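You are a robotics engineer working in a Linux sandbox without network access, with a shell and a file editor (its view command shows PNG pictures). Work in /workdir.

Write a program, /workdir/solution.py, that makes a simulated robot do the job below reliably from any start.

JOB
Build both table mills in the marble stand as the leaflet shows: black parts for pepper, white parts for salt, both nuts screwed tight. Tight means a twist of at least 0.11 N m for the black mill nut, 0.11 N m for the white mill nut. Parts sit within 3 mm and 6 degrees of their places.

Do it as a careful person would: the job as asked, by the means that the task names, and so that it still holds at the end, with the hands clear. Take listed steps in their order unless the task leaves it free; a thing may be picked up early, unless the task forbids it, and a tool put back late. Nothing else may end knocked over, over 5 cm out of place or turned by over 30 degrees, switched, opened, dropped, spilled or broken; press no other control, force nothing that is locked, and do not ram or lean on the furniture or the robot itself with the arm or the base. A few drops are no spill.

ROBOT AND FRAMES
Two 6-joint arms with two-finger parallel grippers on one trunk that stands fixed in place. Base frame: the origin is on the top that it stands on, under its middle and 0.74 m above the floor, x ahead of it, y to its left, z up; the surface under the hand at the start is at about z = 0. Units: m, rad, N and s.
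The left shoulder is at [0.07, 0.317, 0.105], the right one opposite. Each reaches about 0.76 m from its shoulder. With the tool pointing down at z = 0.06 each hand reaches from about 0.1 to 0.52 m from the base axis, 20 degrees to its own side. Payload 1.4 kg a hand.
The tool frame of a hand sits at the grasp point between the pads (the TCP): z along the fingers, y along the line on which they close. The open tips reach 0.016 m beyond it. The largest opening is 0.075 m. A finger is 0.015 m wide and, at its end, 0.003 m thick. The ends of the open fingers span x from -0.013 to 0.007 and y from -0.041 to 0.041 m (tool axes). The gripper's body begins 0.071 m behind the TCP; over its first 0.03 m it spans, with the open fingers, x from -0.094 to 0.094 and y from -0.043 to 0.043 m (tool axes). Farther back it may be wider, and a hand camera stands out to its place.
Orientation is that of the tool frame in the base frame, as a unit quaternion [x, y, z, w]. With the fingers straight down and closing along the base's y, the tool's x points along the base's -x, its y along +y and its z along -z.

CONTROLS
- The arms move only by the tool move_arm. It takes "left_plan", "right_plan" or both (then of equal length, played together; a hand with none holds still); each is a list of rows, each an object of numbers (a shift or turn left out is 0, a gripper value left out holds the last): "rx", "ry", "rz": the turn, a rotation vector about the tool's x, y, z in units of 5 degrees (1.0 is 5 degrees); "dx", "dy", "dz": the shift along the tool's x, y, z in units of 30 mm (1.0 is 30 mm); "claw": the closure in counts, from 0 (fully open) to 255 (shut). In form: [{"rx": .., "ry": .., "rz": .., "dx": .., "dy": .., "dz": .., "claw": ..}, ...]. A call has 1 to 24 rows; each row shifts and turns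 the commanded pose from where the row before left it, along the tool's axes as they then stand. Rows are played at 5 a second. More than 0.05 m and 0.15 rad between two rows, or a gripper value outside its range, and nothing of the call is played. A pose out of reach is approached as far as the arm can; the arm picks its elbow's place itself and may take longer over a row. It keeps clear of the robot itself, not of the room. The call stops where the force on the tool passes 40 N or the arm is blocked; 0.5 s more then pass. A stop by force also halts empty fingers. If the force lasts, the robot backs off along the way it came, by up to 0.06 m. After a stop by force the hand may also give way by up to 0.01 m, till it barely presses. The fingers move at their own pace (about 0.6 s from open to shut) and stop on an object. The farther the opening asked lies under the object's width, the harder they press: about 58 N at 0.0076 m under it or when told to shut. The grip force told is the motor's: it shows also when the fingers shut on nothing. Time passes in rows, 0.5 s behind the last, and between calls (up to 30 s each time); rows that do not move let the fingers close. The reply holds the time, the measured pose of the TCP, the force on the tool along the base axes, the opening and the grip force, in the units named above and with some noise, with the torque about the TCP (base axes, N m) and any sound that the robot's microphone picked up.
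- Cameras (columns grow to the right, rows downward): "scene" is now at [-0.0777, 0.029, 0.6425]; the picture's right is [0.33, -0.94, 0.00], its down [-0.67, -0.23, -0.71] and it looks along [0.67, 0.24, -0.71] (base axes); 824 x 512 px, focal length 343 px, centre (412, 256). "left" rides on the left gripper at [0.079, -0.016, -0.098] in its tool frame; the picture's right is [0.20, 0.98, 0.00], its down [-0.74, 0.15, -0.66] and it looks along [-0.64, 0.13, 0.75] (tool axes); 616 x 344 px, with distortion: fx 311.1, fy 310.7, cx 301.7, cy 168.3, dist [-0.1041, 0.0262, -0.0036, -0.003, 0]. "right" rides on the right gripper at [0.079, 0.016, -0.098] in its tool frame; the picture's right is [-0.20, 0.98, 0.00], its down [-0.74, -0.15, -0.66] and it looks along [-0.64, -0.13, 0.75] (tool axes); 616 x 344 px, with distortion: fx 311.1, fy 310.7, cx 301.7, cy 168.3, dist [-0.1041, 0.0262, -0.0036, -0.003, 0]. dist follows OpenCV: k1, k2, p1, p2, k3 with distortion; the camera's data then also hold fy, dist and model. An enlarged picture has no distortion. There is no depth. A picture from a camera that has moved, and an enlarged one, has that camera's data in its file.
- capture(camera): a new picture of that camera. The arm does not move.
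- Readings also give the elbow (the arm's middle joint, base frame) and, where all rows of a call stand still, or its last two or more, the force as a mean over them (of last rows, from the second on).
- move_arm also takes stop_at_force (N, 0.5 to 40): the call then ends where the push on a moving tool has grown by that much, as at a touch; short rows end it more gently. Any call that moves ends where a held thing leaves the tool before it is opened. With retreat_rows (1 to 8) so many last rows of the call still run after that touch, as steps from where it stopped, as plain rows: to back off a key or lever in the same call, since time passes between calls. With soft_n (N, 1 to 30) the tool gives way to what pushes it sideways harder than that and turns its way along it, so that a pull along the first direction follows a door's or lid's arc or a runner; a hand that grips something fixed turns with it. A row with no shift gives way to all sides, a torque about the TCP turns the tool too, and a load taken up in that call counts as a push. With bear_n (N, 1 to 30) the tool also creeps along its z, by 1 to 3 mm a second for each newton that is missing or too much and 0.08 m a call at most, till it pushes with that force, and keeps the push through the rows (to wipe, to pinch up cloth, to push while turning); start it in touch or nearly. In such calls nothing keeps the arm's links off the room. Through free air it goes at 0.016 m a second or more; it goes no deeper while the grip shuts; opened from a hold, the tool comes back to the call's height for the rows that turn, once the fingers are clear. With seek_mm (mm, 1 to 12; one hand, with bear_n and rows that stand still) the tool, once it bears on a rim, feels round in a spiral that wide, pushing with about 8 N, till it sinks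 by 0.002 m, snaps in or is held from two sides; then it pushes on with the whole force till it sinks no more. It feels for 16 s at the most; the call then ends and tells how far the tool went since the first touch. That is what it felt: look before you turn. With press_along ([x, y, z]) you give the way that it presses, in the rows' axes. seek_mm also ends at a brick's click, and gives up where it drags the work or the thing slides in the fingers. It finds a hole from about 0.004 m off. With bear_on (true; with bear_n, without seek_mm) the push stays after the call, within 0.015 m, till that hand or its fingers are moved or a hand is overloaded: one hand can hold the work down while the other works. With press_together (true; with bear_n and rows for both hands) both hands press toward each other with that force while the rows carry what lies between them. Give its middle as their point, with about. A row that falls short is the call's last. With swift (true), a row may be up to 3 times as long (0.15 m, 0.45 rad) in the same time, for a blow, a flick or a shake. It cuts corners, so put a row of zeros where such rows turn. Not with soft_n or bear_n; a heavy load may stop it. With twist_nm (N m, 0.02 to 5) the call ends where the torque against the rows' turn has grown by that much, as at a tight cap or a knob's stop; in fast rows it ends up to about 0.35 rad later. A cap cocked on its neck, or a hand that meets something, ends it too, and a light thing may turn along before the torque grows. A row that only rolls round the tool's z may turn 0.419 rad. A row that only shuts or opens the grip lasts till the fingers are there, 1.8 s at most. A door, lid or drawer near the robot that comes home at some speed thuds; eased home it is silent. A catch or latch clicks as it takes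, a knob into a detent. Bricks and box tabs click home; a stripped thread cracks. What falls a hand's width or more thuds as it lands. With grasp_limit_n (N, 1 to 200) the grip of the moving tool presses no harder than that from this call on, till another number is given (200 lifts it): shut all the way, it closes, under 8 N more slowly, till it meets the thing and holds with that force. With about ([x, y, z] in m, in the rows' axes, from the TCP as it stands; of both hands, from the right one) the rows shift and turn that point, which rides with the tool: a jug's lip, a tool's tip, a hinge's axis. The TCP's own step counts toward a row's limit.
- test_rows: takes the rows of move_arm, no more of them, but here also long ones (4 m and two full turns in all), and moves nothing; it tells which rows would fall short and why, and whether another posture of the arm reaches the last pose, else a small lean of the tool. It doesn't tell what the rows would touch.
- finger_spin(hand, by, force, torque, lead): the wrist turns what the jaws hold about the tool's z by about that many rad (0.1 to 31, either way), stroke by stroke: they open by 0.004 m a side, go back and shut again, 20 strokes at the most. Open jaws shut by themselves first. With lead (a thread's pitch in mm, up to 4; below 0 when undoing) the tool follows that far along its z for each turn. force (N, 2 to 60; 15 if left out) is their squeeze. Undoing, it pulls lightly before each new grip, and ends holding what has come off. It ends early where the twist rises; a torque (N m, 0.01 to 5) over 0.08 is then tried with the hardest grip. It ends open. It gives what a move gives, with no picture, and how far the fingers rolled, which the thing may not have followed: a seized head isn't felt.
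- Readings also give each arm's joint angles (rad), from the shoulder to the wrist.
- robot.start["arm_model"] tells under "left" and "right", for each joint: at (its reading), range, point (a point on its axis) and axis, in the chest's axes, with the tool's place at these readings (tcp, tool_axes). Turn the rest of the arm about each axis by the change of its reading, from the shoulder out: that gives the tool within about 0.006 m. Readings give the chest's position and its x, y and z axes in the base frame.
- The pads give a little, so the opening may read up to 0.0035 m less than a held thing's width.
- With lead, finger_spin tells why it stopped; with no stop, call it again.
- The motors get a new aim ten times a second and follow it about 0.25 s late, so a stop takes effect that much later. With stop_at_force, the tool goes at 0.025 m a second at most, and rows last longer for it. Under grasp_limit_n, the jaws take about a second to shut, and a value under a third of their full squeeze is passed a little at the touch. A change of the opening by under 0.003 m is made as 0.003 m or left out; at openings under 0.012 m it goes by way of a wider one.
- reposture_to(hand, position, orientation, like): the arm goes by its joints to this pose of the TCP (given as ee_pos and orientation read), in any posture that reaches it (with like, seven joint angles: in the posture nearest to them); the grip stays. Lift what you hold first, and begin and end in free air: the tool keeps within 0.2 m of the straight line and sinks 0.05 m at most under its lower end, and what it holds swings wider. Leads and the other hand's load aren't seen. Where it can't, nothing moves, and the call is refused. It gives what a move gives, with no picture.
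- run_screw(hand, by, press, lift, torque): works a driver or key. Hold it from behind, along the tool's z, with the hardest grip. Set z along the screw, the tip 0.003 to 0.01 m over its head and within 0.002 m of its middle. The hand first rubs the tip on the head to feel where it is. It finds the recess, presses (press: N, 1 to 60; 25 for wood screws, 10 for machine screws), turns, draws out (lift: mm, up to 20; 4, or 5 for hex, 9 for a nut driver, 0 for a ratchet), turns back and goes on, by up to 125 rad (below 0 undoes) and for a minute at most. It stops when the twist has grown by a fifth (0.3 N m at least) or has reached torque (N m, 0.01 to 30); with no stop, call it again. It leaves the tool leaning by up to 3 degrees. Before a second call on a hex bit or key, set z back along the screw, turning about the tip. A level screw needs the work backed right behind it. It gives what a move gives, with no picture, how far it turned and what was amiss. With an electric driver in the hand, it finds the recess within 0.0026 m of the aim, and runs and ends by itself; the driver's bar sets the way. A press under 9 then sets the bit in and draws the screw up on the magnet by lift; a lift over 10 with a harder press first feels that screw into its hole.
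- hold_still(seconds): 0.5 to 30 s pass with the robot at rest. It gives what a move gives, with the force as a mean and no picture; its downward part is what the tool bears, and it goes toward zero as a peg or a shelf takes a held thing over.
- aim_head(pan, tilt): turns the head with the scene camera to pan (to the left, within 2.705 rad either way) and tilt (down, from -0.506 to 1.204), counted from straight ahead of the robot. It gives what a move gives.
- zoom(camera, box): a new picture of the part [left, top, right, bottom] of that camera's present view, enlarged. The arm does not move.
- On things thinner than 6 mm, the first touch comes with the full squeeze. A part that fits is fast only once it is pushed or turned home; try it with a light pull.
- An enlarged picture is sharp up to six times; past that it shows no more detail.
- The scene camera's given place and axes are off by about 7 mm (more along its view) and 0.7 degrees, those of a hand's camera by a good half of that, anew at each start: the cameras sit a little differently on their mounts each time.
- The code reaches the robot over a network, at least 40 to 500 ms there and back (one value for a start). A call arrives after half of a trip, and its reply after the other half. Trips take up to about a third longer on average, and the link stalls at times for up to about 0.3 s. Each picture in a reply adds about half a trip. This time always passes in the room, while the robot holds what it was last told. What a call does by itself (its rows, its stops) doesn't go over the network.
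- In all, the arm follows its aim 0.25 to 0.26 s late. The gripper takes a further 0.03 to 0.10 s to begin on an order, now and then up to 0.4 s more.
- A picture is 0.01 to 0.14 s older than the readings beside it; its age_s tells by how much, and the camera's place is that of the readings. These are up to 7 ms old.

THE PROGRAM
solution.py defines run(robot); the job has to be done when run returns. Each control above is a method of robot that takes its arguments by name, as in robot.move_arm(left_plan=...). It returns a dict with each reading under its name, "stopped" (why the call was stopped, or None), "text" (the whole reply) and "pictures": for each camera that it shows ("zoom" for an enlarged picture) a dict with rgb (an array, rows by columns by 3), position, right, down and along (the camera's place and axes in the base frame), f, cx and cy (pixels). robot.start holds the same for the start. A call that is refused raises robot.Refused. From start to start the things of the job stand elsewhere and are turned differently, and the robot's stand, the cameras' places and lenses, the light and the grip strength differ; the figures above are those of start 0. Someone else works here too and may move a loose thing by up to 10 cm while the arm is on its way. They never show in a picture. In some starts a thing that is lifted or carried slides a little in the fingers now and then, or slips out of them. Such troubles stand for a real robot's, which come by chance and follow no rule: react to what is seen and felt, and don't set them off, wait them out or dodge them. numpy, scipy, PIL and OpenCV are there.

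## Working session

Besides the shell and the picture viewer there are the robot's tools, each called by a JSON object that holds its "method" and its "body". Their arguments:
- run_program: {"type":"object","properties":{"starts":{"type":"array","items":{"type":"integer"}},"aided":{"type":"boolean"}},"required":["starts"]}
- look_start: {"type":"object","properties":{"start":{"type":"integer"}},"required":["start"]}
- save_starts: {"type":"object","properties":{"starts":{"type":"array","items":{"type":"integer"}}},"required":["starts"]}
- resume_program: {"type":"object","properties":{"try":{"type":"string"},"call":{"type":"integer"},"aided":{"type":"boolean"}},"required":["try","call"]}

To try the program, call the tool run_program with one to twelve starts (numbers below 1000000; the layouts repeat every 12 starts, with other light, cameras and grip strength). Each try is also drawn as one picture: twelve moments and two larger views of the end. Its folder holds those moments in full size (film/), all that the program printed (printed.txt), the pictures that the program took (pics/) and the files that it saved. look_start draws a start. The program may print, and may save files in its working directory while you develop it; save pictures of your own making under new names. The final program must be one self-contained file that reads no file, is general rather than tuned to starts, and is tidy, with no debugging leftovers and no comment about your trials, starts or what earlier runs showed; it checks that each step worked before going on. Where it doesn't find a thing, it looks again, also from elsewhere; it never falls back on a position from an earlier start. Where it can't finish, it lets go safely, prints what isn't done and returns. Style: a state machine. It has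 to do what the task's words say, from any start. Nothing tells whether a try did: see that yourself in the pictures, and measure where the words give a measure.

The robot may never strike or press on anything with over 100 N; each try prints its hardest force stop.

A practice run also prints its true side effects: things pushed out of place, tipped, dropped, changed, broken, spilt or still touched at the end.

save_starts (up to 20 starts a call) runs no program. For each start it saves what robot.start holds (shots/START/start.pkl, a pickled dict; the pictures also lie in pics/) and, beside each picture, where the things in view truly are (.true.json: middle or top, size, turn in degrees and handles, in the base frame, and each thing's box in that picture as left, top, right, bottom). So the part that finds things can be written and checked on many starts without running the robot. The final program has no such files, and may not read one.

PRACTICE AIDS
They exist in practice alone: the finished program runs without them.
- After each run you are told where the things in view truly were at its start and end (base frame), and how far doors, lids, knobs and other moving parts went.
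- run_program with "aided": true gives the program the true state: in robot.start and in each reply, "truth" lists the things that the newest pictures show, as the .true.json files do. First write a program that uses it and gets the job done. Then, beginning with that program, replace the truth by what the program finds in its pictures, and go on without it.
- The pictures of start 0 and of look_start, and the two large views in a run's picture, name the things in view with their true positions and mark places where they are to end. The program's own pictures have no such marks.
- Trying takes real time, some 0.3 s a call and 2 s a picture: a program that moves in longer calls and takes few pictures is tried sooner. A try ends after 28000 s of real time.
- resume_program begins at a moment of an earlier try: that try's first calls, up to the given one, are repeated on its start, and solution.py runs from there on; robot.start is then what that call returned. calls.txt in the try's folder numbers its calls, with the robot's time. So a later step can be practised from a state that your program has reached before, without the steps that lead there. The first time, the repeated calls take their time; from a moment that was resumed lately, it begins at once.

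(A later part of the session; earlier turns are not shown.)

```bash
cd /workdir/dev; cat p1_base.py p2_vision.py p3_arm.py
```

```text
"""Builds a pepper mill and a salt mill in their marble stand.

The left hand assembles. The right hand fetches what the left cannot reach and lends its camera
for a view from the side. Lengths are in m and angles in rad, unless a name or a note says mm.
"""
import itertools

import cv2
import numpy as np
from scipy import ndimage
from scipy.linalg import block_diag
from scipy.sparse.csgraph import shortest_path
from scipy.spatial import ConvexHull
from scipy.spatial.distance import cdist
from scipy.spatial.transform import Rotation

MM = 0.001
UP = np.array([0.0, 0.0, 1.0])


class Trouble(Exception):
    """A step did not work; the state machine decides what is tried next."""


# ---------------------------------------------------------------------------------- geometry

def vec(*values):
    return np.array(values, float)


def norm(v):
    return np.sqrt(np.einsum("...i,...i", v, v))


def unit(v):
    return v / np.maximum(norm(v), 1e-12)[..., None]


def wrap(angle):
    return (angle + np.pi) % (2 * np.pi) - np.pi


def level(angle):
    """The level direction with this bearing."""
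    return vec(np.cos(angle), np.sin(angle), 0.0)


def bearing(v):
    return np.arctan2(v[..., 1], v[..., 0])


def at_height(point, z):
    return vec(point[0], point[1], z)


def rot(rotvec):
    return Rotation.from_rotvec(rotvec).as_matrix()


def rotvec_of(matrix):
    return Rotation.from_matrix(matrix).as_rotvec()


def angle_between(a, b):
    return np.arctan2(norm(np.cross(a, b)), np.sum(a * b, axis=-1))


def turn_onto(a, b):
    """The shortest turn that takes direction a to direction b, as a rotation vector."""
    axis = np.cross(a, b)
    if norm(axis) < 1e-9:
        axis = np.cross(a, vec(0.6, 0.8, 0.0))
    return unit(axis) * angle_between(a, b)


def lopsided(way, along, across):
    """An ellipsoid, as a matrix, that reaches `along` this way and `across` all others."""
    return across * np.eye(3) + (along - across) * np.outer(unit(way), unit(way))


class Pose:
    """A place p and axes R (as columns)."""

    def __init__(self, p, R=None):
        self.p = np.array(p, float)
        self.R = np.eye(3) if R is None else np.array(R, float)

    @staticmethod
    def along(p, axis):
        return Pose(p, rot(turn_onto(UP, axis)))

    @property
    def axis(self):
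        return self.R[:, 2]

    def point(self, local):
        return np.asarray(local) @ self.R.T + self.p

    def local(self, points):
        return (np.asarray(points) - self.p) @ self.R

    def on_axis(self, height):
        return self.p + self.axis * height

    def __mul__(self, other):
        return Pose(self.point(other.p), self.R @ other.R)

    def inverse(self):
        return Pose(-self.p @ self.R, self.R.T)

    def shifted(self, shift):
        return Pose(self.p + shift, self.R)

    def turned(self, rotvec, about):
        R = rot(rotvec)
        return Pose(about + R @ (self.p - about), R @ self.R)


# ---------------------------------------------------------------------------------- pictures

class View:
    """An undistorted picture with its camera."""

    BINS = 8
    CHANNELS = np.float32([[0.33, 0.34, 0.33], [0.7, 0.0, -0.7], [-0.4, 0.8, -0.4]])

    def __init__(self, picture):
        self.rgb = np.asarray(picture["rgb"], np.float32)
        self.size = vec(self.rgb.shape[1], self.rgb.shape[0])
        self.eye = np.array(picture["position"], float)
        self.axes = np.array([picture[k] for k in ("right", "down", "along")], float)
        self.f = float(picture["f"])
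        self.centre = vec(picture["cx"], picture["cy"]) - 0.5
        self._cache = {}

    def project(self, points):
        c = (np.asarray(points) - self.eye) @ self.axes.T
        return self.centre + self.f * c[..., :2] / np.maximum(c[..., 2:], 1e-3)

    def depth(self, points):
        return (np.asarray(points) - self.eye) @ self.axes[2]

    def ray(self, pixels):
        xy = (np.asarray(pixels) - self.centre) / self.f
        return xy @ self.axes[:2] + self.axes[2]

    def on_plane(self, pixels, z=0.0):
        ray = self.ray(pixels)
        return self.eye + ray * (z - self.eye[2]) / np.minimum(ray[..., 2:], -1e-3)

    def holds(self, pixels, border=3):
        return np.all((pixels > border) & (pixels < self.size - 1 - border), axis=-1)

    @staticmethod
    def sample(image, pixels):
        """The image's values at pixels of any array shape."""
        flat = np.asarray(pixels, np.float32).reshape(-1, 2)
        grid = np.zeros((len(flat) // 1024 + 1, 1024, 2), np.float32)
        grid.reshape(-1, 2)[:len(flat)] = flat
        values = cv2.remap(image, grid, None, cv2.INTER_LINEAR, borderMode=cv2.BORDER_REPLICATE)
        return values.reshape((-1,) + image.shape[2:])[:len(flat)].reshape(pixels.shape[:-1] + image.shape[2:])

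    def slopes(self, blur):
        """Slopes of brightness and colour along columns and rows, in units of the picture's grain."""
        if ("slopes", blur) not in self._cache:
            smooth = cv2.GaussianBlur(cv2.transform(self.rgb, self.CHANNELS), (0, 0), blur)
            gx, gy = (cv2.Sobel(smooth, cv2.CV_32F, *order, ksize=1, scale=0.5) for order in ((1, 0), (0, 1)))
            grain = np.percentile(np.abs(gx[::7, ::7]), 40, axis=(0, 1)) * 1.9
            scale = np.diag(1 / np.maximum(grain, 0.3 / blur))
            self._cache["slopes", blur] = cv2.transform(gx, scale), cv2.transform(gy, scale)
        return self._cache["slopes", blur]

    @staticmethod
    def edge_worth(across, along):
        """0 to 1: how surely slopes across and along a line mean an edge on that line."""
        strength = np.maximum(norm(across) - 0.8 * norm(along), 0.0)
        return strength ** 2 / (strength ** 2 + 9.0)

    def edge_maps(self):
        """For each direction of the normal, a half-size map of the edges' worth."""
        if "maps" not in self._cache:
            gx, gy = (g[::2, ::2].copy() for g in self.slopes(1.6))
            angles = np.float32(np.arange(self.BINS) * np.pi / self.BINS)
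            worth = [self.edge_worth(gx * c + gy * s, gy * c - gx * s).astype(np.float32)
                     for c, s in zip(np.cos(angles), np.sin(angles))]
            self._cache["maps"] = [cv2.GaussianBlur(w, (0, 0), 0.7) for w in worth]
        return self._cache["maps"]

    def edge_profiles(self, pixels, normals, offsets, blur):
        """The worth of an edge at each offset along each normal."""
        tangents = normals[:, ::-1] * (-1, 1)
        spots = (pixels[:, None, None] + normals[:, None, None] * offsets[None, :, None, None]
                 + tangents[:, None, None] * vec(-2.5, 0.0, 2.5)[None, None, :, None])
        gx, gy = (self.sample(g, spots).mean(axis=2) for g in self.slopes(blur))
        nx, ny = normals[:, :1, None], normals[:, 1:, None]
        across, along = gx * nx + gy * ny, gy * nx - gx * ny
        return self.edge_worth(across, along), norm(across)


# ---------------------------------------------------------------------------------- shapes

def circle(x, y, z, radius):
    return [(x + radius * np.cos(t), y + radius * np.sin(t), z) for t in np.linspace(0, 2 * np.pi, 41)]


class Turned:
    """A solid of revolution about its z. Its outlines are lists of (radius, height) in mm.

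    `walls` give a silhouette, `rims` show as circles; each ends with a weight. `section` is a
    list of polygons of the solid, for what it hides. `drums` (radius, bottom, top) enclose it.
    The band `face` (bottom, top, radius) shows its colour.
    """

    CELL = 0.25 * MM

    def __init__(self, section, walls, rims, drums=None, face=None, reversible=False):
        self.section, self.walls, self.rims, self.reversible = section, walls, rims, reversible
        self.radius, self.height = np.vstack(section).max(axis=0) * MM
        self.drums = drums or [(self.radius / MM, 0, self.height / MM)]
        self.face = vec(*face) * MM if face else vec(0.3 * self.height, 0.97 * self.height, 0.85 * self.radius)
        self.hulls = np.array([circle(0, 0, z0, r)[::2] + circle(0, 0, z1, r)[::2] for r, z0, z1 in self.drums]) * MM
        self.corners = self.hulls.reshape(-1, 3)
        solid = np.zeros((int(self.height / self.CELL) + 4, int(self.radius / self.CELL) + 4), np.uint8)
        for polygon in section:
            cv2.fillPoly(solid, [np.round(np.array(polygon) * MM / self.CELL + (0, 1)).astype(np.int32)], 1)
        self.solid = cv2.erode(solid, np.ones((5, 5), np.uint8)) > 0

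    def topped(self, other, lift):
        """This solid with another one on its axis, `lift` higher."""
        dz = lift / MM
        return Turned(self.section + [[(r, z + dz) for r, z in polygon] for polygon in other.section],
                      self.walls + [(r0, z0 + dz, r1, z1 + dz, w) for r0, z0, r1, z1, w in other.walls],
                      self.rims + [(r, z + dz, w) for r, z, w in other.rims],
                      self.drums + [(r, z0 + dz, z1 + dz) for r, z0, z1 in other.drums])

    def gap(self, pose, points):
        """How far the points lie outside."""
        local = pose.local(points)
        r, z0, z1 = np.transpose(self.drums) * MM
        out, z = norm(local[..., None, :2]) - r, local[..., 2:]
        over = np.maximum(z0 - z, z - z1)
        return (np.hypot(np.maximum(out, 0), np.maximum(over, 0)) + np.minimum(np.maximum(out, over), 0)).min(axis=-1)

    def hides(self, pose, points, eye):
        """Which of the points this solid hides from the eye."""
        start = pose.local(points)
        ray = unit(pose.local(eye) - start)
        flat = np.maximum(norm(ray[:, :2]), 1e-3)
        nearest = -np.sum(start[:, :2] * ray[:, :2], axis=1) / flat ** 2
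        inside = np.sqrt(np.maximum(self.radius ** 2 - norm(start[:, :2] + ray[:, :2] * nearest[:, None]) ** 2, 0)) / flat
        ends = np.sort((vec(0, self.height) - start[:, 2:]) / (ray[:, 2:] + 1e-9), axis=1)
        enters = np.maximum(np.maximum(nearest - inside, ends[:, 0]), 0)
        leaves = np.minimum(np.minimum(nearest + inside, ends[:, 1]), norm(pose.local(eye) - start))
        steps = np.linspace(enters, np.maximum(leaves, enters), 64, axis=1)
        x, y, z = (start[:, k, None] + ray[:, k, None] * steps for k in range(3))
        column = np.minimum(np.sqrt(x * x + y * y) / self.CELL, self.solid.shape[1] - 1)
        row = np.clip(z / self.CELL + 1.5, 0, self.solid.shape[0] - 1)
        return self.solid[row.astype(int), column.astype(int)].any(axis=1)

    def edges(self, pose, eye, spacing):
        """Points on the edges that the eye sees, with their directions, weights and line numbers."""
        seen_from = pose.local(eye)
        distance, facing = np.hypot(*seen_from[:2]) + 1e-9, bearing(seen_from)
        lines = []
        for number, (r, z, weight) in enumerate(self.rims):
            t = np.linspace(0, 2 * np.pi, max(12, int(2 * np.pi * r * MM / spacing)), endpoint=False)
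            c, s = np.cos(t), np.sin(t)
            lines.append((np.c_[r * c, r * s, z + 0 * t] * MM, np.c_[-s, c, 0 * t], weight, number))
        for number, (r0, z0, r1, z1, weight) in enumerate(self.walls, len(self.rims)):
            cosine = (r0 * MM + (r1 - r0) / (z1 - z0) * (seen_from[2] - z0 * MM)) / distance
            if abs(cosine) < 1:
                count = max(2, int(abs(z1 - z0) * MM / spacing))
                t = (np.arange(count)[:, None] + 0.5) / count
                for side in (-1, 1):
                    out = level(facing + side * np.arccos(cosine))
                    a, b = (out * r0 + UP * z0) * MM, (out * r1 + UP * z1) * MM
                    lines.append((a + (b - a) * t, unit(b - a) + 0 * t, weight, number))
        return visible_edges(self, pose, eye, lines)


def drum(radius, height):
    return Turned([[(0, 0), (radius, 0), (radius, height), (0, height)]], [], [])


def visible_edges(shape, pose, eye, lines):
    points = pose.point(np.vstack([line[0] for line in lines]))
    tangents = np.vstack([line[1] for line in lines]) @ pose.R.T
    weights, numbers = (np.concatenate([np.full(len(line[0]), line[k]) for line in lines]) for k in (2, 3))
    shown = ~shape.hides(pose, points, eye)
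    return points[shown], tangents[shown], weights[shown], numbers[shown]


class Block:
    """A convex solid, given by its corners, with `lines` (corners, weight) that show as edges; all in mm."""

    def __init__(self, corners, lines=()):
        self.corners = np.array(corners, float) * MM
        self.hulls = self.corners[None]
        self.lines = [(np.array(line, float) * MM, weight) for line, weight in lines]
        self.planes = np.unique(ConvexHull(self.corners).equations.round(6), axis=0)
        self.radius, self.height = norm(self.corners[:, :2]).max(), self.corners[:, 2].max()

    @staticmethod
    def slab(length, width, height, lines=()):
        ring = [(x * length / 2, y * width / 2) for x, y in ((-1, -1), (1, -1), (1, 1), (-1, 1), (-1, -1))]
        top, foot = ([(x, y, z) for x, y in ring] for z in (height, 0))
        return Block(top + foot, [(top, 1.0), (foot, 0.3), *lines])

    def gap(self, pose, points):
        """How far the points lie outside, at the least."""
        return (pose.local(points) @ self.planes[:, :3].T + self.planes[:, 3]).max(axis=-1)

    def hides(self, pose, points, eye):
        start = pose.local(points)
        outside = start @ self.planes[:, :3].T + self.planes[:, 3] + 0.2 * MM
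        closing = (pose.local(eye) - start) @ self.planes[:, :3].T
        crossing = -outside / np.where(np.abs(closing) < 1e-12, 1e-12, closing)
        enters = np.where(closing < 0, crossing, 0.0).max(axis=1)
        leaves = np.where(closing >= 0, crossing, 1.0).min(axis=1)
        return enters < leaves

    def edges(self, pose, eye, spacing):
        lines = []
        for number, (corners, weight) in enumerate(self.lines):
            for a, b in zip(corners, corners[1:]):
                count = max(1, int(norm(b - a) / spacing))
                t = (np.arange(count)[:, None] + 0.5) / count
                lines.append((a + (b - a) * t, unit(b - a) + 0 * t, weight, number))
        return visible_edges(self, pose, eye, lines)


class Balls:
    """A solid made of balls."""

    AROUND = unit(np.array([way for way in itertools.product((-1.0, 0.0, 1.0), repeat=3) if any(way)]))

    def __init__(self, centres, radii):
        self.centres, self.radii = centres, radii
        self.hulls = centres[:, None] + radii[:, None, None] * self.AROUND
        self.corners = self.hulls.reshape(-1, 3)

    def gap(self, pose, points):
        return (cdist(pose.local(points), self.centres) - self.radii).min(axis=1)

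    def hides(self, pose, points, eye):
        start = pose.local(points)
        ray = pose.local(eye) - start
        toward = self.centres - start[:, None]
        share = np.clip(np.sum(toward * ray[:, None], axis=-1) / np.sum(ray * ray, axis=-1)[:, None], 0, 1)
        return (norm(toward - share[..., None] * ray[:, None]) < self.radii).any(axis=1)


def fingertips(opening):
    """The outlines of both fingertips as the hand's own camera sees them, in the tool's frame."""
< truncated lines 355-544 >
... start in [start for guess in guesses for start in self.starts(guess, tries)] or [self.guess]:
            pose = self.refine(start)
            score, share = self.rate(pose)
            error = self.error(pose)
            merit = score * share ** 0.3 - 0.004 * error @ self.prior @ error
            if merit > best:
                best, self.pose, self.score, self.share = merit, pose, score, share
        return self


# ---------------------------------------------------------------------------------- the robot

TIPS = vec(-0.002, 0.0, 0.016)      # the point between the fingertips, in the tool's frame
WIDEST = 0.075


def pointing(yaw, lean):
    """Tool axes that point down and lean by `lean` toward the bearing `yaw`; takes arrays too."""
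    yaw, lean = np.broadcast_arrays(yaw, lean)
    turns = Rotation.from_euler("yz", np.c_[-lean.ravel(), yaw.ravel()]).as_matrix()
    return (turns * vec(-1, 1, -1)).reshape(yaw.shape + (3, 3))


def tips_at(point, R):
    return Pose(point - R @ TIPS, R)


class Chain:
    """An arm's kinematics, for arrays of postures: azimuth, shoulder, elbow, pitch, yaw and roll."""

    UPPER, FORE, FORE_BEND, WRIST = 0.264, 0.2522, 0.2402, 0.074
    TOOL = vec(0.044, 0.0, 0.1663)
    LOW = vec(-2.5, -1.536, 0.25, -1.536, -1.536, -2.06)
    HIGH = vec(2.5, 2.06, 3.054, 1.536, 1.536, 2.06)

    def __init__(self, side):
        self.side, self.base = side, vec(0.06, 0.3 * side, 0.0)

    def links(self, q):
        """The tool's place and axes, the joints' places and the direction of the yaw joint."""
        q = np.moveaxis(np.asarray(q), -1, 0)[..., None]
        ahead = np.cos(q[0]) * vec(1, 0, 0) + np.sin(q[0]) * vec(0, 1, 0)

        def tilted(angle):
            return ahead * np.sin(angle) + UP * np.cos(angle)

        shoulder = self.base + 0.02 * ahead + 0.105 * UP
        elbow = shoulder + self.UPPER * tilted(q[1])
        knuckle = elbow + self.FORE * tilted(q[1] + q[2] - self.FORE_BEND)
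        link, pin = tilted(q[1] + q[2] + q[3]), tilted(q[1] + q[2] + q[3] - np.pi / 2)
        wrist = knuckle + self.WRIST * link
        z = link * np.cos(q[4]) + np.cross(UP, ahead) * np.sin(q[4])
        x = -pin * np.cos(q[5]) - np.cross(z, pin) * np.sin(q[5])
        R = np.stack([x, np.cross(z, x), z], axis=-1)
        return wrist + R @ self.TOOL, R, (shoulder, elbow, knuckle, wrist), pin

    def solve(self, p, R):
        """The postures for these tool poses, and how far (rad) each lies inside the arm's limits."""
        wrist = p - R @ self.TOOL - self.base
        azimuth, out = bearing(wrist), norm(wrist[..., :2])
        ahead = unit(wrist * vec(1, 1, 0))
        x, z = R[..., 0], R[..., 2]
        tilt = np.arctan2(np.sum(z * ahead, axis=-1), z[..., 2]) % (2 * np.pi)
        yaw = np.arcsin(np.clip(np.sum(z * np.cross(UP, ahead), axis=-1), -1, 1))
        pin = UP * np.sin(tilt)[..., None] - ahead * np.cos(tilt)[..., None]
        roll = np.arctan2(-np.sum(x * np.cross(z, pin), axis=-1), -np.sum(x * pin, axis=-1))
        u, v = out - 0.02 - self.WRIST * np.sin(tilt), wrist[..., 2] - 0.105 - self.WRIST * np.cos(tilt)
        bend = np.arccos(np.clip((u * u + v * v - self.UPPER ** 2 - self.FORE ** 2) / (2 * self.UPPER * self.FORE), -1, 1))
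        shoulder = np.arctan2(u, v) - np.arctan2(self.FORE * np.sin(bend), self.UPPER + self.FORE * np.cos(bend))
        elbow = bend + self.FORE_BEND
        q = np.stack([azimuth, shoulder, elbow, tilt - shoulder - elbow, yaw, roll], axis=-1)
        return q, np.minimum(np.minimum(q - self.LOW, self.HIGH - q).min(axis=-1), 4 * (out - 0.05))

    def hand_balls(self, opening):
        """Balls (x, y, z, radius) in the tool's frame that fill the hand; the first 16 are the fingers' ends."""
        finger = [(0, 2, 12, 5), (2, 4, 1, 7), (-12, 3, 0, 8), (0, 7, -15, 10), (-18, 6, -15, 10), (-33, 4, -17, 8),
                  (-4, 13, -35, 15), (-28, 11, -35, 14), (-52, 8, -38, 12), (-4, 15, -55, 17), (-30, 14, -55, 17),
                  (-56, 10, -55, 16), (-81, 6, -57, 14)]
        balls = [(x, side * (opening / MM / 2 + y), z, r) for x, y, z, r in finger for side in (-1, 1)]
        balls += [(x, y, -72, 18) for x in (-80, -55, -30, -4) for y in (-30, 0, 30)]
        balls += [(-44, 0, z, 31) for z in (-100, -130, -160)]
        balls += [(28, 0, -90, 15), (55, -8 * self.side, -95, 15), (86, -18 * self.side, -106, 22)]
        return np.array(balls) * MM

    def balls(self, q, carried):
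        """Centres and radii of balls that fill the arm: those `carried` in the tool's frame, then the links'."""
        p, R, (shoulder, elbow, knuckle, wrist), pin = self.links(q)
        links = [(wrist + 0.04 * pin, 0.037), (wrist + 0.072 * pin, 0.037), (knuckle, 0.048), (elbow, 0.055)]
        links += [(elbow + (knuckle - elbow) * t, 0.048) for t in (0.25, 0.5, 0.75)]
        links += [(shoulder + (elbow - shoulder) * t, 0.042) for t in (0.75, 0.5, 0.25)] + [(shoulder, 0.055)]
        centres = np.concatenate([p[..., None, :] + carried[:, :3] @ np.swapaxes(R, -1, -2),
                                  np.stack([centre for centre, _ in links], axis=-2)], axis=-2)
        return centres, np.r_[carried[:, 3], [radius for _, radius in links]]


class Link:
    """The calls to the robot, and its latest readings."""

    def __init__(self, robot):
        self.robot, self.readings = robot, dict(robot.start)

    def call(self, control, **arguments):
        try:
            reply = getattr(self.robot, control)(**arguments)
        except self.robot.Refused as refusal:
            raise Trouble(f"{control} was refused: {refusal}") from None
        self.readings.update(reply)
        return reply


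class Camera:
    """Takes enlarged pictures of chosen spots."""

    def __init__(self, link, name):
        self.link, self.name = link, name
        self.whole = View(link.call("capture", camera=name)["pictures"][name])

    def enlarge(self, pixel, times):
        half = self.whole.size / (2 * np.clip(times, 1.0, 6.0))
        middle = np.clip(pixel, half, self.whole.size - half)
        box = [float(v) for v in (*(middle - half), *(middle + half))]
        return View(self.link.call("zoom", camera=self.name, box=box)["pictures"]["zoom"])

    def nominal(self, points):
        return points

    def look(self, points, border):
        """A picture that holds these points and `border` (m) around them."""
        points = self.nominal(np.atleast_2d(points))
        pixels = self.whole.project(points)
        pad = border * self.whole.f / max(self.whole.depth(points).min(), 0.03)
        low, high = pixels.min(axis=0) - pad, pixels.max(axis=0) + pad
        return self.enlarge((low + high) / 2, (self.whole.size / (high - low)).min())


class HeadCamera(Camera):
    """Looks down on the whole table; the plates under the arms show how far off its given place is."""

    def __init__(self, link):
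        link.call("aim_head", pan=0.15, tilt=1.0)
        super().__init__(link, "scene")
        self.error = Pose(np.zeros(3))
        view = self.look(PLATES.corners, 0.03)
        fit = Fit(view, PLATES, self.error, 0.015, vec(0.03, 0.012, 0.025), pivot=view.eye[2]).run(6)
        if fit.score > 0.5:
            self.error = fit.pose

    def nominal(self, points):
        return self.error.point(points)

    def enlarge(self, pixel, times):
        view = super().enlarge(pixel, times)
        view.eye, view.axes = self.error.local(view.eye), view.axes @ self.error.R
        return view


class HandCamera(Camera):
    """Its pictures are placed by the arm's readings and by `shift`, its measured offset on the mount."""

    def __init__(self, arm):
        super().__init__(arm.link, arm.name)
        self.arm, self.first_pose, self.shift, self.trust = arm, arm.pose, np.zeros(3), 0.6
        self.place = arm.pose.local(self.whole.eye)
        self.sight = unit(self.whole.axes[2] - 0.2 * self.whole.axes[1]) @ arm.pose.R

    def nominal(self, points):
        return self.first_pose.point(self.arm.pose.local(points) - self.shift)

    def frames(self, local):
        """Whether points, given in the tool's frame, show in the picture beyond the fingers."""
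        pixels = self.whole.project(self.first_pose.point(local))
        return self.whole.holds(pixels, 30) & (pixels[..., 1] < 0.6 * self.whole.size[1])

    def enlarge(self, pixel, times):
        view = super().enlarge(pixel, times)
        view.eye = view.eye + self.arm.pose.R @ self.shift
        return view

    def true_up(self):
        """Measures the camera's offset by where it sees its own fingertips; the clearest measurement holds."""
        pose = self.arm.pose
        fit = Fit(self.look(pose.point(vec(0, 0, -0.005)), 0.045), fingertips(self.arm.opening), pose, 0.005, 0.005).run(2)
        if fit.score > self.trust:
            self.trust, self.shift = fit.score, self.shift - pose.local(fit.pose.p)


class Arm:
    """Moves one arm through poses that are given as the readings give them."""

    STEP, TURN = 0.035, 0.13

    def __init__(self, link, name, side):
        self.link, self.name, self.chain = link, name, Chain(side)
        self.camera = HandCamera(self)
        self.load = None        # the Thing in the fingers
        self.grip = None        # its pose in the tool's frame

    def reading(self, what):
        return np.array(self.link.readings[f"{self.name}_{what}"], float)

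    @property
    def pose(self):
        return Pose(self.reading("ee_pos"), Rotation.from_quat(self.reading("orientation")).as_matrix())

    @property
    def opening(self):
        return float(self.reading("gripper_width"))

    @property
    def posture(self):
        return self.chain.solve(self.pose.p, self.pose.R)[0]

    def body(self, shrink=1.0):
        """The arm as it stands, as a (shape, pose) pair."""
        centres, radii = self.chain.balls(self.posture, self.chain.hand_balls(self.opening))
        return Balls(centres, radii * shrink), Pose(np.zeros(3))

    def fingers(self):
        """The fingers as they stand, as (shape, pose) pairs."""
        pose = self.pose
        return [(block, pose * Pose((0, side * self.opening / 2, 0))) for side in (-1, 1) for block in FINGERS[side]]

    @staticmethod
    def rows(poses):
        rows = []
        for a, b in zip(poses, poses[1:]):
            step = np.r_[a.local(b.p) / 0.03, rotvec_of(a.R.T @ b.R) / np.radians(5)]
            rows.append(dict(zip(("dx", "dy", "dz", "rx", "ry", "rz"), map(float, step))))
        return rows

    @staticmethod
    def claw_row(opening):
        return {"claw": float(np.clip(255 * (1 - opening / WIDEST), 0, 255))}

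    def play(self, rows, **options):
        """Plays rows. Tells whether a stop that was asked for ended them; any other stop is a Trouble."""
        options = {name: value for name, value in options.items() if value is not None}
        for first in range(0, len(rows), 24):
            stopped = self.link.call("move_arm", **{f"{self.name}_plan": rows[first:first + 24]}, **options)["stopped"]
            if stopped and "asked" not in stopped:
                raise Trouble(f"the {self.name} arm {stopped.split(';')[0]}")
            if stopped:
                return True
        return False

    def line(self, start, goal, step, turn):
        swing = rotvec_of(goal.R @ start.R.T)
        count = int(max(norm(goal.p - start.p) / step, norm(swing) / turn)) + 1
        return [Pose(start.p + (goal.p - start.p) * t, rot(swing * t) @ start.R) for t in np.linspace(0, 1, count + 1)]

    def slide(self, goal, step=0.015, **options):
        """Moves in a straight line; tells whether a touch stopped it."""
        return self.play(self.rows(self.line(self.pose, goal, step, 0.1)), **options)

    def settle(self, goal, tolerance=1.0 * MM):
        """Moves in a straight line, and again for what the soft joints left over."""
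        for _ in range(3):
            self.slide(goal)
            if norm(self.pose.p - goal.p) < tolerance:
                break
        if norm(self.pose.p - goal.p) > 0.008:
            raise Trouble(f"the {self.name} arm fell short of its goal")

    def sweep(self, postures):
        """Moves evenly from posture to posture, slowly at the ends."""
        poses = [Pose(*self.chain.links(postures[0])[:2])]
        for a, b in zip(postures, postures[1:]):
            p, R = self.chain.links(np.linspace(a, b, 200))[:2]
            turns = Rotation.from_matrix(R[1:] @ np.swapaxes(R[:-1], 1, 2)).magnitude()
            effort = np.r_[0, np.cumsum(np.maximum(norm(np.diff(p, axis=0)) / self.STEP, turns / self.TURN))]
            marks = np.linspace(0, effort[-1], int(effort[-1]) + 2)
            marks = np.sort(np.r_[marks[1:], 0.3 * marks[1], marks[-1] - 0.3 * marks[1]])
            for t in np.interp(marks, effort, np.linspace(0, 1, 200)):
                poses.append(Pose(*self.chain.links(a + (b - a) * t)[:2]))
        self.play(self.rows(poses))

    def open(self, opening):
        if abs(opening - self.opening) > 0.003:
            self.play([self.claw_row(opening)])

    @staticmethod
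    def centred(grip, shape):
        """A part's pose in the tool's frame, drawn to the middle between the fingers."""
        held = grip.on_axis(np.clip(grip.local(TIPS)[2], 0, shape.height))
        return grip.turned(turn_onto(grip.axis, grip.axis * vec(1, 0, 1)), held).shifted(vec(0, -held[1], 0))

    def take(self, thing, pose, force):
        """Shuts the fingers on a part that was seen at this pose."""
        grip = self.centred(self.pose.inverse() * pose, thing.shape)
        self.play([self.claw_row(0.0)], grasp_limit_n=force)
        self.load, self.grip = thing, grip
        self.check_load()

    def find_load(self, view, screens=()):
        """Fits the held part, which may have slid or turned between the fingers but cannot have moved through them."""
        shape, across = self.load.shape, self.pose.R[:, 1]
        guess = self.pose * self.centred(self.grip, shape)
        near, wide = (Fit(view, shape, guess, lopsided(across, 0.0008, slide), lopsided(across, turn, 0.015), self.fingers() + list(screens))
                      for slide, turn in ((0.0015, 0.03), (0.005, 0.15)))
        fit = wide if near.run().score < 0.7 and wide.run().evidence > near.evidence + 0.1 else near
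        if fit.score > 0.42:
            self.grip = self.pose.inverse() * fit.pose
            return fit
        return None

    def review_grip(self):
        return self.find_load(self.camera.look((self.pose * self.grip).point(self.load.shape.corners), 0.008))

    def holding(self):
        return self.load is not None and -0.0085 < self.opening - 2 * self.load.shape.radius < 0.003

    def check_load(self):
        if self.load and not self.holding():
            raise Trouble(f"the {self.name} hand has no hold of the {self.load}")

    def let_go(self):
        self.open(self.load.opening)
        self.load = None
```

```bash
cd /workdir/dev; sed -n 230,440p p2_vision.py
```

```text
        ray = pose.local(eye) - start
        toward = self.centres - start[:, None]
        share = np.clip(np.sum(toward * ray[:, None], axis=-1) / np.sum(ray * ray, axis=-1)[:, None], 0, 1)
        return (norm(toward - share[..., None] * ray[:, None]) < self.radii).any(axis=1)


def fingertips(opening):
    """The outlines of both fingertips as the hand's own camera sees them, in the tool's frame."""
    back = [(6, 2.9, 15.5), (6.6, 3.8, 9.6), (7.2, 4.5, 2.6), (8, 5.1, -5.4), (8, 8.4, -17.4)]
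    pad = [(5.4, 0.15, 15), (-4.5, 0.15, 15), (-13.3, 0.15, 4.6), (-26, 0.15, -11.4)]
    lines = [([(x, side * (opening / MM / 2 + y), z) for x, y, z in line], 1.0)
             for side in (-1, 1) for line in (back, pad)]
    return Block([(x, y, z) for x in (-95, 12) for y in (-45, 45) for z in (-85, -60)] + [(-95, 0, -59)], lines)


def finger(side):
    """One finger as two blocks, in the tool's frame but with its pad on y = 0; the first has its outlines."""
    end = [(-36, -18, 7), (-13.3, 4.6, 4.5), (-5.3, 15.8, 3), (5.8, 15.8, 3), (7.2, 2.6, 4.5), (8.2, -18, 8.5)]
    root = [(8.5, -18, 9), (-38, -18, 7), (9, -45, 30), (-95, -50, 20), (9, -70, 30), (-95, -70, 20)]
    faces = [[[(x, side * thickness * outer, z) for x, z, thickness in piece] for outer in (0, 1)] for piece in (end, root)]
    return [Block(faces[0][0] + faces[0][1], [(face, 1.0) for face in faces[0]]), Block(faces[1][0] + faces[1][1])]


FINGERS = {side: finger(side) for side in (-1, 1)}

# The inner ends of the plates that the arms stand on, in the base frame.
PLATES = Block([(x, y, z) for x in (24, 96) for y in (-300, 300) for z in (0, 2)],
               [([(x, side * y, 2) for x, y in ((24, 265), (24, 205), (29, 200), (91, 200), (96, 205), (96, 250))], 1.0)
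                for side in (-1, 1)]
               + [(circle(x, y, 2, 3)[::5], 1.0) for x in (40, 80) for y in (-250, -210, 210, 250)])
# The stand's wells lie along its x; its labels lie toward -y.
WELLS = [vec(x, 0.008, 0.012) for x in (-0.055, 0.055)]
LABELS = [vec(x, -0.037, 0.026) for x in (-0.055, 0.055)]
STAND = Block.slab(210, 100, 26, [(circle(x, 8, 26, 29.3), 1.5) for x in (-55, 55)])
PEGS = [vec(x, 0.0, 0.009) for x in (-0.081, -0.027, 0.027, 0.081)]
BOARD = Block.slab(210, 44, 9)
PEG = Block.slab(5, 5, 11)
SHAPES = {
    "jar": Turned(
        [[(0, 0), (25, 0), (28, 4), (25.7, 88), (25.5, 90), (20.8, 90), (20.8, 100), (19.8, 102), (17.7, 102),
          (17.5, 96), (3, 96), (3, 146.5), (1.8, 148), (0, 148)]],
        [(27.6, 6, 25.4, 84, 0.3), (20.8, 91, 20.7, 100, 1), (3, 97, 3, 139, 1), (2.9, 140, 2.9, 146.3, 2)],
        [(25.5, 90, 1), (25.6, 87.8, 0.4), (19.8, 102, 0.7), (17.7, 102, 0.7), (20.8, 90, 0.3), (17.5, 96, 0.3),
         (27, 1, 0.3), (1.9, 148, 1)],
        [(28, 0, 90), (21, 90, 102), (3, 102, 148)], (90, 102, 19.5)),
    "spring": Turned(
        [[(4.9, 0), (6.4, 0), (6.4, 16), (4.9, 16)]],
        [(6.25, 1, 6.25, 15, 1)],
        [(6.25, 0.5, 1), (6.25, 15.5, 1), (4.8, 15.8, 0.7), (4.8, 0.2, 0.7)], reversible=True),
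    "ring": Turned(
        [[(13, 0), (16.3, 0), (17, 23), (16.3, 24), (13, 24)]],
        [(16.75, 1, 16.9, 23, 1)],
        [(16.6, 0.4, 1), (16.9, 23.4, 1), (13, 24, 1), (13, 0, 1)], reversible=True),
    "cone": Turned(
        [[(3.6, 0), (8, 0), (11.5, 10), (11.5, 19), (9, 20), (3.6, 20)]],
        [(8.4, 0.5, 11.5, 10, 1), (11.5, 10, 11.5, 18.5, 1)],
        [(8.1, 0, 1), (11.5, 10, 0.3), (11.4, 19, 0.7), (3.55, 20, 1.5), (3.55, 0, 1.5)]),
    "crown": Turned(
        [[(22, 0), (25.7, 0), (27, 48), (25.6, 50), (3.7, 50), (3.7, 44), (22, 44)]],
        [(25.7, 1, 27, 47, 1)],
        [(25.5, 0.3, 0.5), (25.7, 50, 1), (26.9, 48, 0.3), (3.7, 50, 3), (22, 0, 0.5)], face=(46, 50, 18)),
    "nut": Turned(
        [[(0, 12), (3.2, 12), (3.2, 0), (12.3, 0), (13, 1), (13, 14.5), (11, 17), (0, 17)]],
        [(13.05, 1, 13.05, 14.5, 1)],
        [(12.6, 0.4, 1), (13.05, 14.5, 0.3), (11.05, 17, 1), (3.2, 0, 1.5)]),
}
SEATS = {"jar": 0.0, "spring": 0.096, "ring": 0.096, "cone": 0.112, "crown": 0.090, "nut": 0.140}


# ---------------------------------------------------------------------------------- fitting

class Fit:
    """Lays a shape's edges onto those of a picture, starting from a guessed pose.

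    `spread` (m) and `tilt` (rad) tell how far off the guess may be: each is one size, one for each
    base axis, or an ellipsoid. `screens` are (shape, pose) pairs that may stand in front. `span`
    limits the edges that count to these heights of the shape. It tilts about its middle, or about
    the height `pivot`.
    """

    def __init__(self, view, shape, guess, spread, tilt=0.05, screens=(), span=None, pivot=None):
        self.view, self.shape, self.guess, self.span = view, shape, guess, span
        outline = guess.point(shape.corners[::3] * (1.05, 1.05, 1.0))
        self.screens = [(solid, place) for solid, place in screens if solid.hides(place, outline, view.eye).any()]
        height = np.mean(span) if span else max(shape.height, 0) / 2
        self.pivot_height = height if pivot is None else pivot
        self.pivot, middle = guess.on_axis(self.pivot_height), guess.on_axis(height)
        self.pose, self.score, self.share, self.whole_weight = guess, 0.0, 0.0, 1.0
        self.scale = view.f / max(view.depth(middle), 0.02)
        self.spacing = np.clip(shape.radius * self.scale / 14, 2, 6) / self.scale
        spread, tilt = (size if np.ndim(size) == 2 else np.eye(3) * size for size in (spread, tilt))
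        self.prior = np.linalg.inv(block_diag(spread @ spread, tilt @ tilt))
        sight = unit(middle - view.eye)
        self.deeper = sight / np.sqrt(sight @ self.prior[:3, :3] @ sight)
        to_pixels = self.scale * (view.axes[:2] - np.outer((view.project(middle) - view.centre) / view.f, view.axes[2]))
        self.scatter = to_pixels @ spread @ spread @ to_pixels.T

    def edges(self, pose):
        points, tangents, weights, numbers = self.shape.edges(pose, self.view.eye, self.spacing)
        keep = np.ones(len(points), bool)
        if self.span:
            heights = pose.local(points)[:, 2]
            keep &= (heights >= self.span[0]) & (heights <= self.span[1])
        self.whole_weight = weights[keep].sum()
        for shape, place in self.screens:
            keep &= ~shape.hides(place, points, self.view.eye)
        return points[keep], tangents[keep], weights[keep], numbers[keep]

    def in_picture(self, points, tangents):
        pixels = self.view.project(points)
        run = unit(self.view.project(points + tangents * 1e-4) - pixels)
        return pixels, run[:, ::-1] * (1, -1)

    def starts(self, guess, count):
        """The likeliest shifts of a guess across the line of sight."""
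        points, tangents, weights, _ = self.edges(guess)
        reach = int(np.clip(1.25 * np.sqrt(self.scatter.diagonal().max()), 2, 130))
        pixels, normals = self.in_picture(points, tangents)
        bins = np.round(bearing(normals) / np.pi * View.BINS).astype(int) % View.BINS
        maps = [np.pad(m, 2 * reach + 1, constant_values=0.12) for m in self.view.edge_maps()]
        total = np.zeros((2 * reach + 1,) * 2, np.float32)
        near = self.view.holds(pixels, -2 * reach + 2)
        for (x, y), k, weight in zip(np.round(pixels[near] / 2).astype(int) + reach + 1, bins[near], weights[near]):
            total += np.float32(weight) * maps[k][y:y + 2 * reach + 1, x:x + 2 * reach + 1]
        shifts = 2.0 * np.stack(np.meshgrid(*[np.arange(-reach, reach + 1)] * 2), axis=-1)
        total = total / max(weights[near].sum(), 1e-6) - 0.006 * np.sum(shifts @ np.linalg.inv(self.scatter) * shifts, axis=-1)
        rows, columns = np.nonzero(total == ndimage.maximum_filter(total, 5))
        best = np.argsort(-total[rows, columns])[:count]
        return [guess.shifted(shifts[rows[i], columns[i]] @ self.view.axes[:2] / self.scale) for i in best]

    def error(self, pose):
        return np.r_[pose.on_axis(self.pivot_height) - self.pivot, rotvec_of(pose.R @ self.guess.R.T)]

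    def refine(self, pose, slacks=(5, 4, 3, 2.2, 1.6, 1.2, 1.0, 1.0)):
        """Draws the edges, round by round, to the picture's edges within a shrinking slack (px)."""
        for round_number, slack in enumerate(slacks):
            if round_number % 3 == 0:
                points, tangents, weights, _ = self.edges(pose)
                local, runs = pose.local(points), tangents @ pose.R
            points = pose.point(local)
            pixels, normals = self.in_picture(points, runs @ pose.R.T)
            offsets = np.linspace(-2.5, 2.5, 21) * slack
            worth, strength = self.view.edge_profiles(pixels, normals, offsets, 1.6 if slack > 2 else 1.1)
            crest = (strength / (ndimage.maximum_filter1d(strength, int(8 / slack) * 2 + 1, axis=1) + 1e-6)) ** 6
            belief = worth * crest * np.exp(-0.5 * (offsets / slack) ** 2)
            mass = belief.sum(axis=1) + 1e-9
            misses = belief @ offsets / mass
            trust = belief.max(axis=1)
            trust = weights * self.view.holds(pixels) * trust / (trust + 0.15) / (6 * (slack ** 2 + 0.5))
            pivot = pose.on_axis(self.pivot_height)
            pull = (self.view.f * normals @ self.view.axes[:2]
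                    - np.sum(normals * (pixels - self.view.centre), axis=1)[:, None] * self.view.axes[2])
            pull /= self.view.depth(points)[:, None]
            J = np.c_[pull, np.cross(points - pivot, pull)]
            step = np.linalg.solve(J.T @ (J * trust[:, None]) + self.prior,
                                   1.3 * J.T @ (trust * misses) - self.prior @ self.error(pose))
            pose = pose.turned(step[3:], pivot).shifted(step[:3])
        return pose

    def rate(self, pose):
        """The share of the edges that the picture bears out, and the share that is in view."""
        points, tangents, weights, _ = self.edges(pose)
        pixels, normals = self.in_picture(points, tangents)
        shown = self.view.holds(pixels)
        if shown.sum() < 8:
            return 0.0, 0.0
        worth, strength = self.view.edge_profiles(pixels, normals, np.arange(-4.0, 5.0), 1.1)
        worth = worth[:, 3:6].max(axis=1) * (strength[:, 3:6].max(axis=1) / (strength.max(axis=1) + 1e-6)) ** 2
        return np.average(worth[shown], weights=weights[shown]), weights[shown].sum() / self.whole_weight

    @property
    def evidence(self):
        """The score, raised for a shape that explains much: for choosing among shapes."""
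        return self.score + 0.06 * np.log(self.score * self.share * self.whole_weight * self.spacing / 0.1 + 1e-3)

    def skin(self):
        """Points of the shape's upper part that the picture shows."""
        low, high, radius = self.shape.face
        points = self.pose.point([p for z in np.linspace(low, high, 5) for p in circle(0, 0, z, radius)[::2]])
        for shape, place in self.screens:
            points = points[~shape.hides(place, points, self.view.eye)]
        return points if len(points) else self.pose.p[None]

    def paleness(self):
        """How bright the shape is in blue, against what lies around it."""
        around = self.pose.on_axis(self.shape.height / 4) + circle(0, 0, 0, self.shape.radius + 0.025)
        own, other = (self.view.sample(self.view.rgb, self.view.project(points))[:, 2] for points in (self.skin(), around))
        return np.percentile(own, 70) / (np.percentile(other, 60) + 1)

    def run(self, tries=3):
        """Searches and refines; with no tries, only refines the guess."""
        points = self.edges(self.guess)[0]
        if len(points) < 8:
            return self
        growth = np.ptp(self.view.project(points + self.deeper) - self.view.project(points), axis=0).max()
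        guesses = [self.guess.shifted(k * self.deeper) for k in ((0, -1.3, 1.3) if growth > 8 else (0,))]
        best = -np.inf
        for start in [start for guess in guesses for start in self.starts(guess, tries)] or [self.guess]:
            pose = self.refine(start)
            score, share = self.rate(pose)
            error = self.error(pose)
            merit = score * share ** 0.3 - 0.004 * error @ self.prior @ error
            if merit > best:
                best, self.pose, self.score, self.share = merit, pose, score, share
        return self
```

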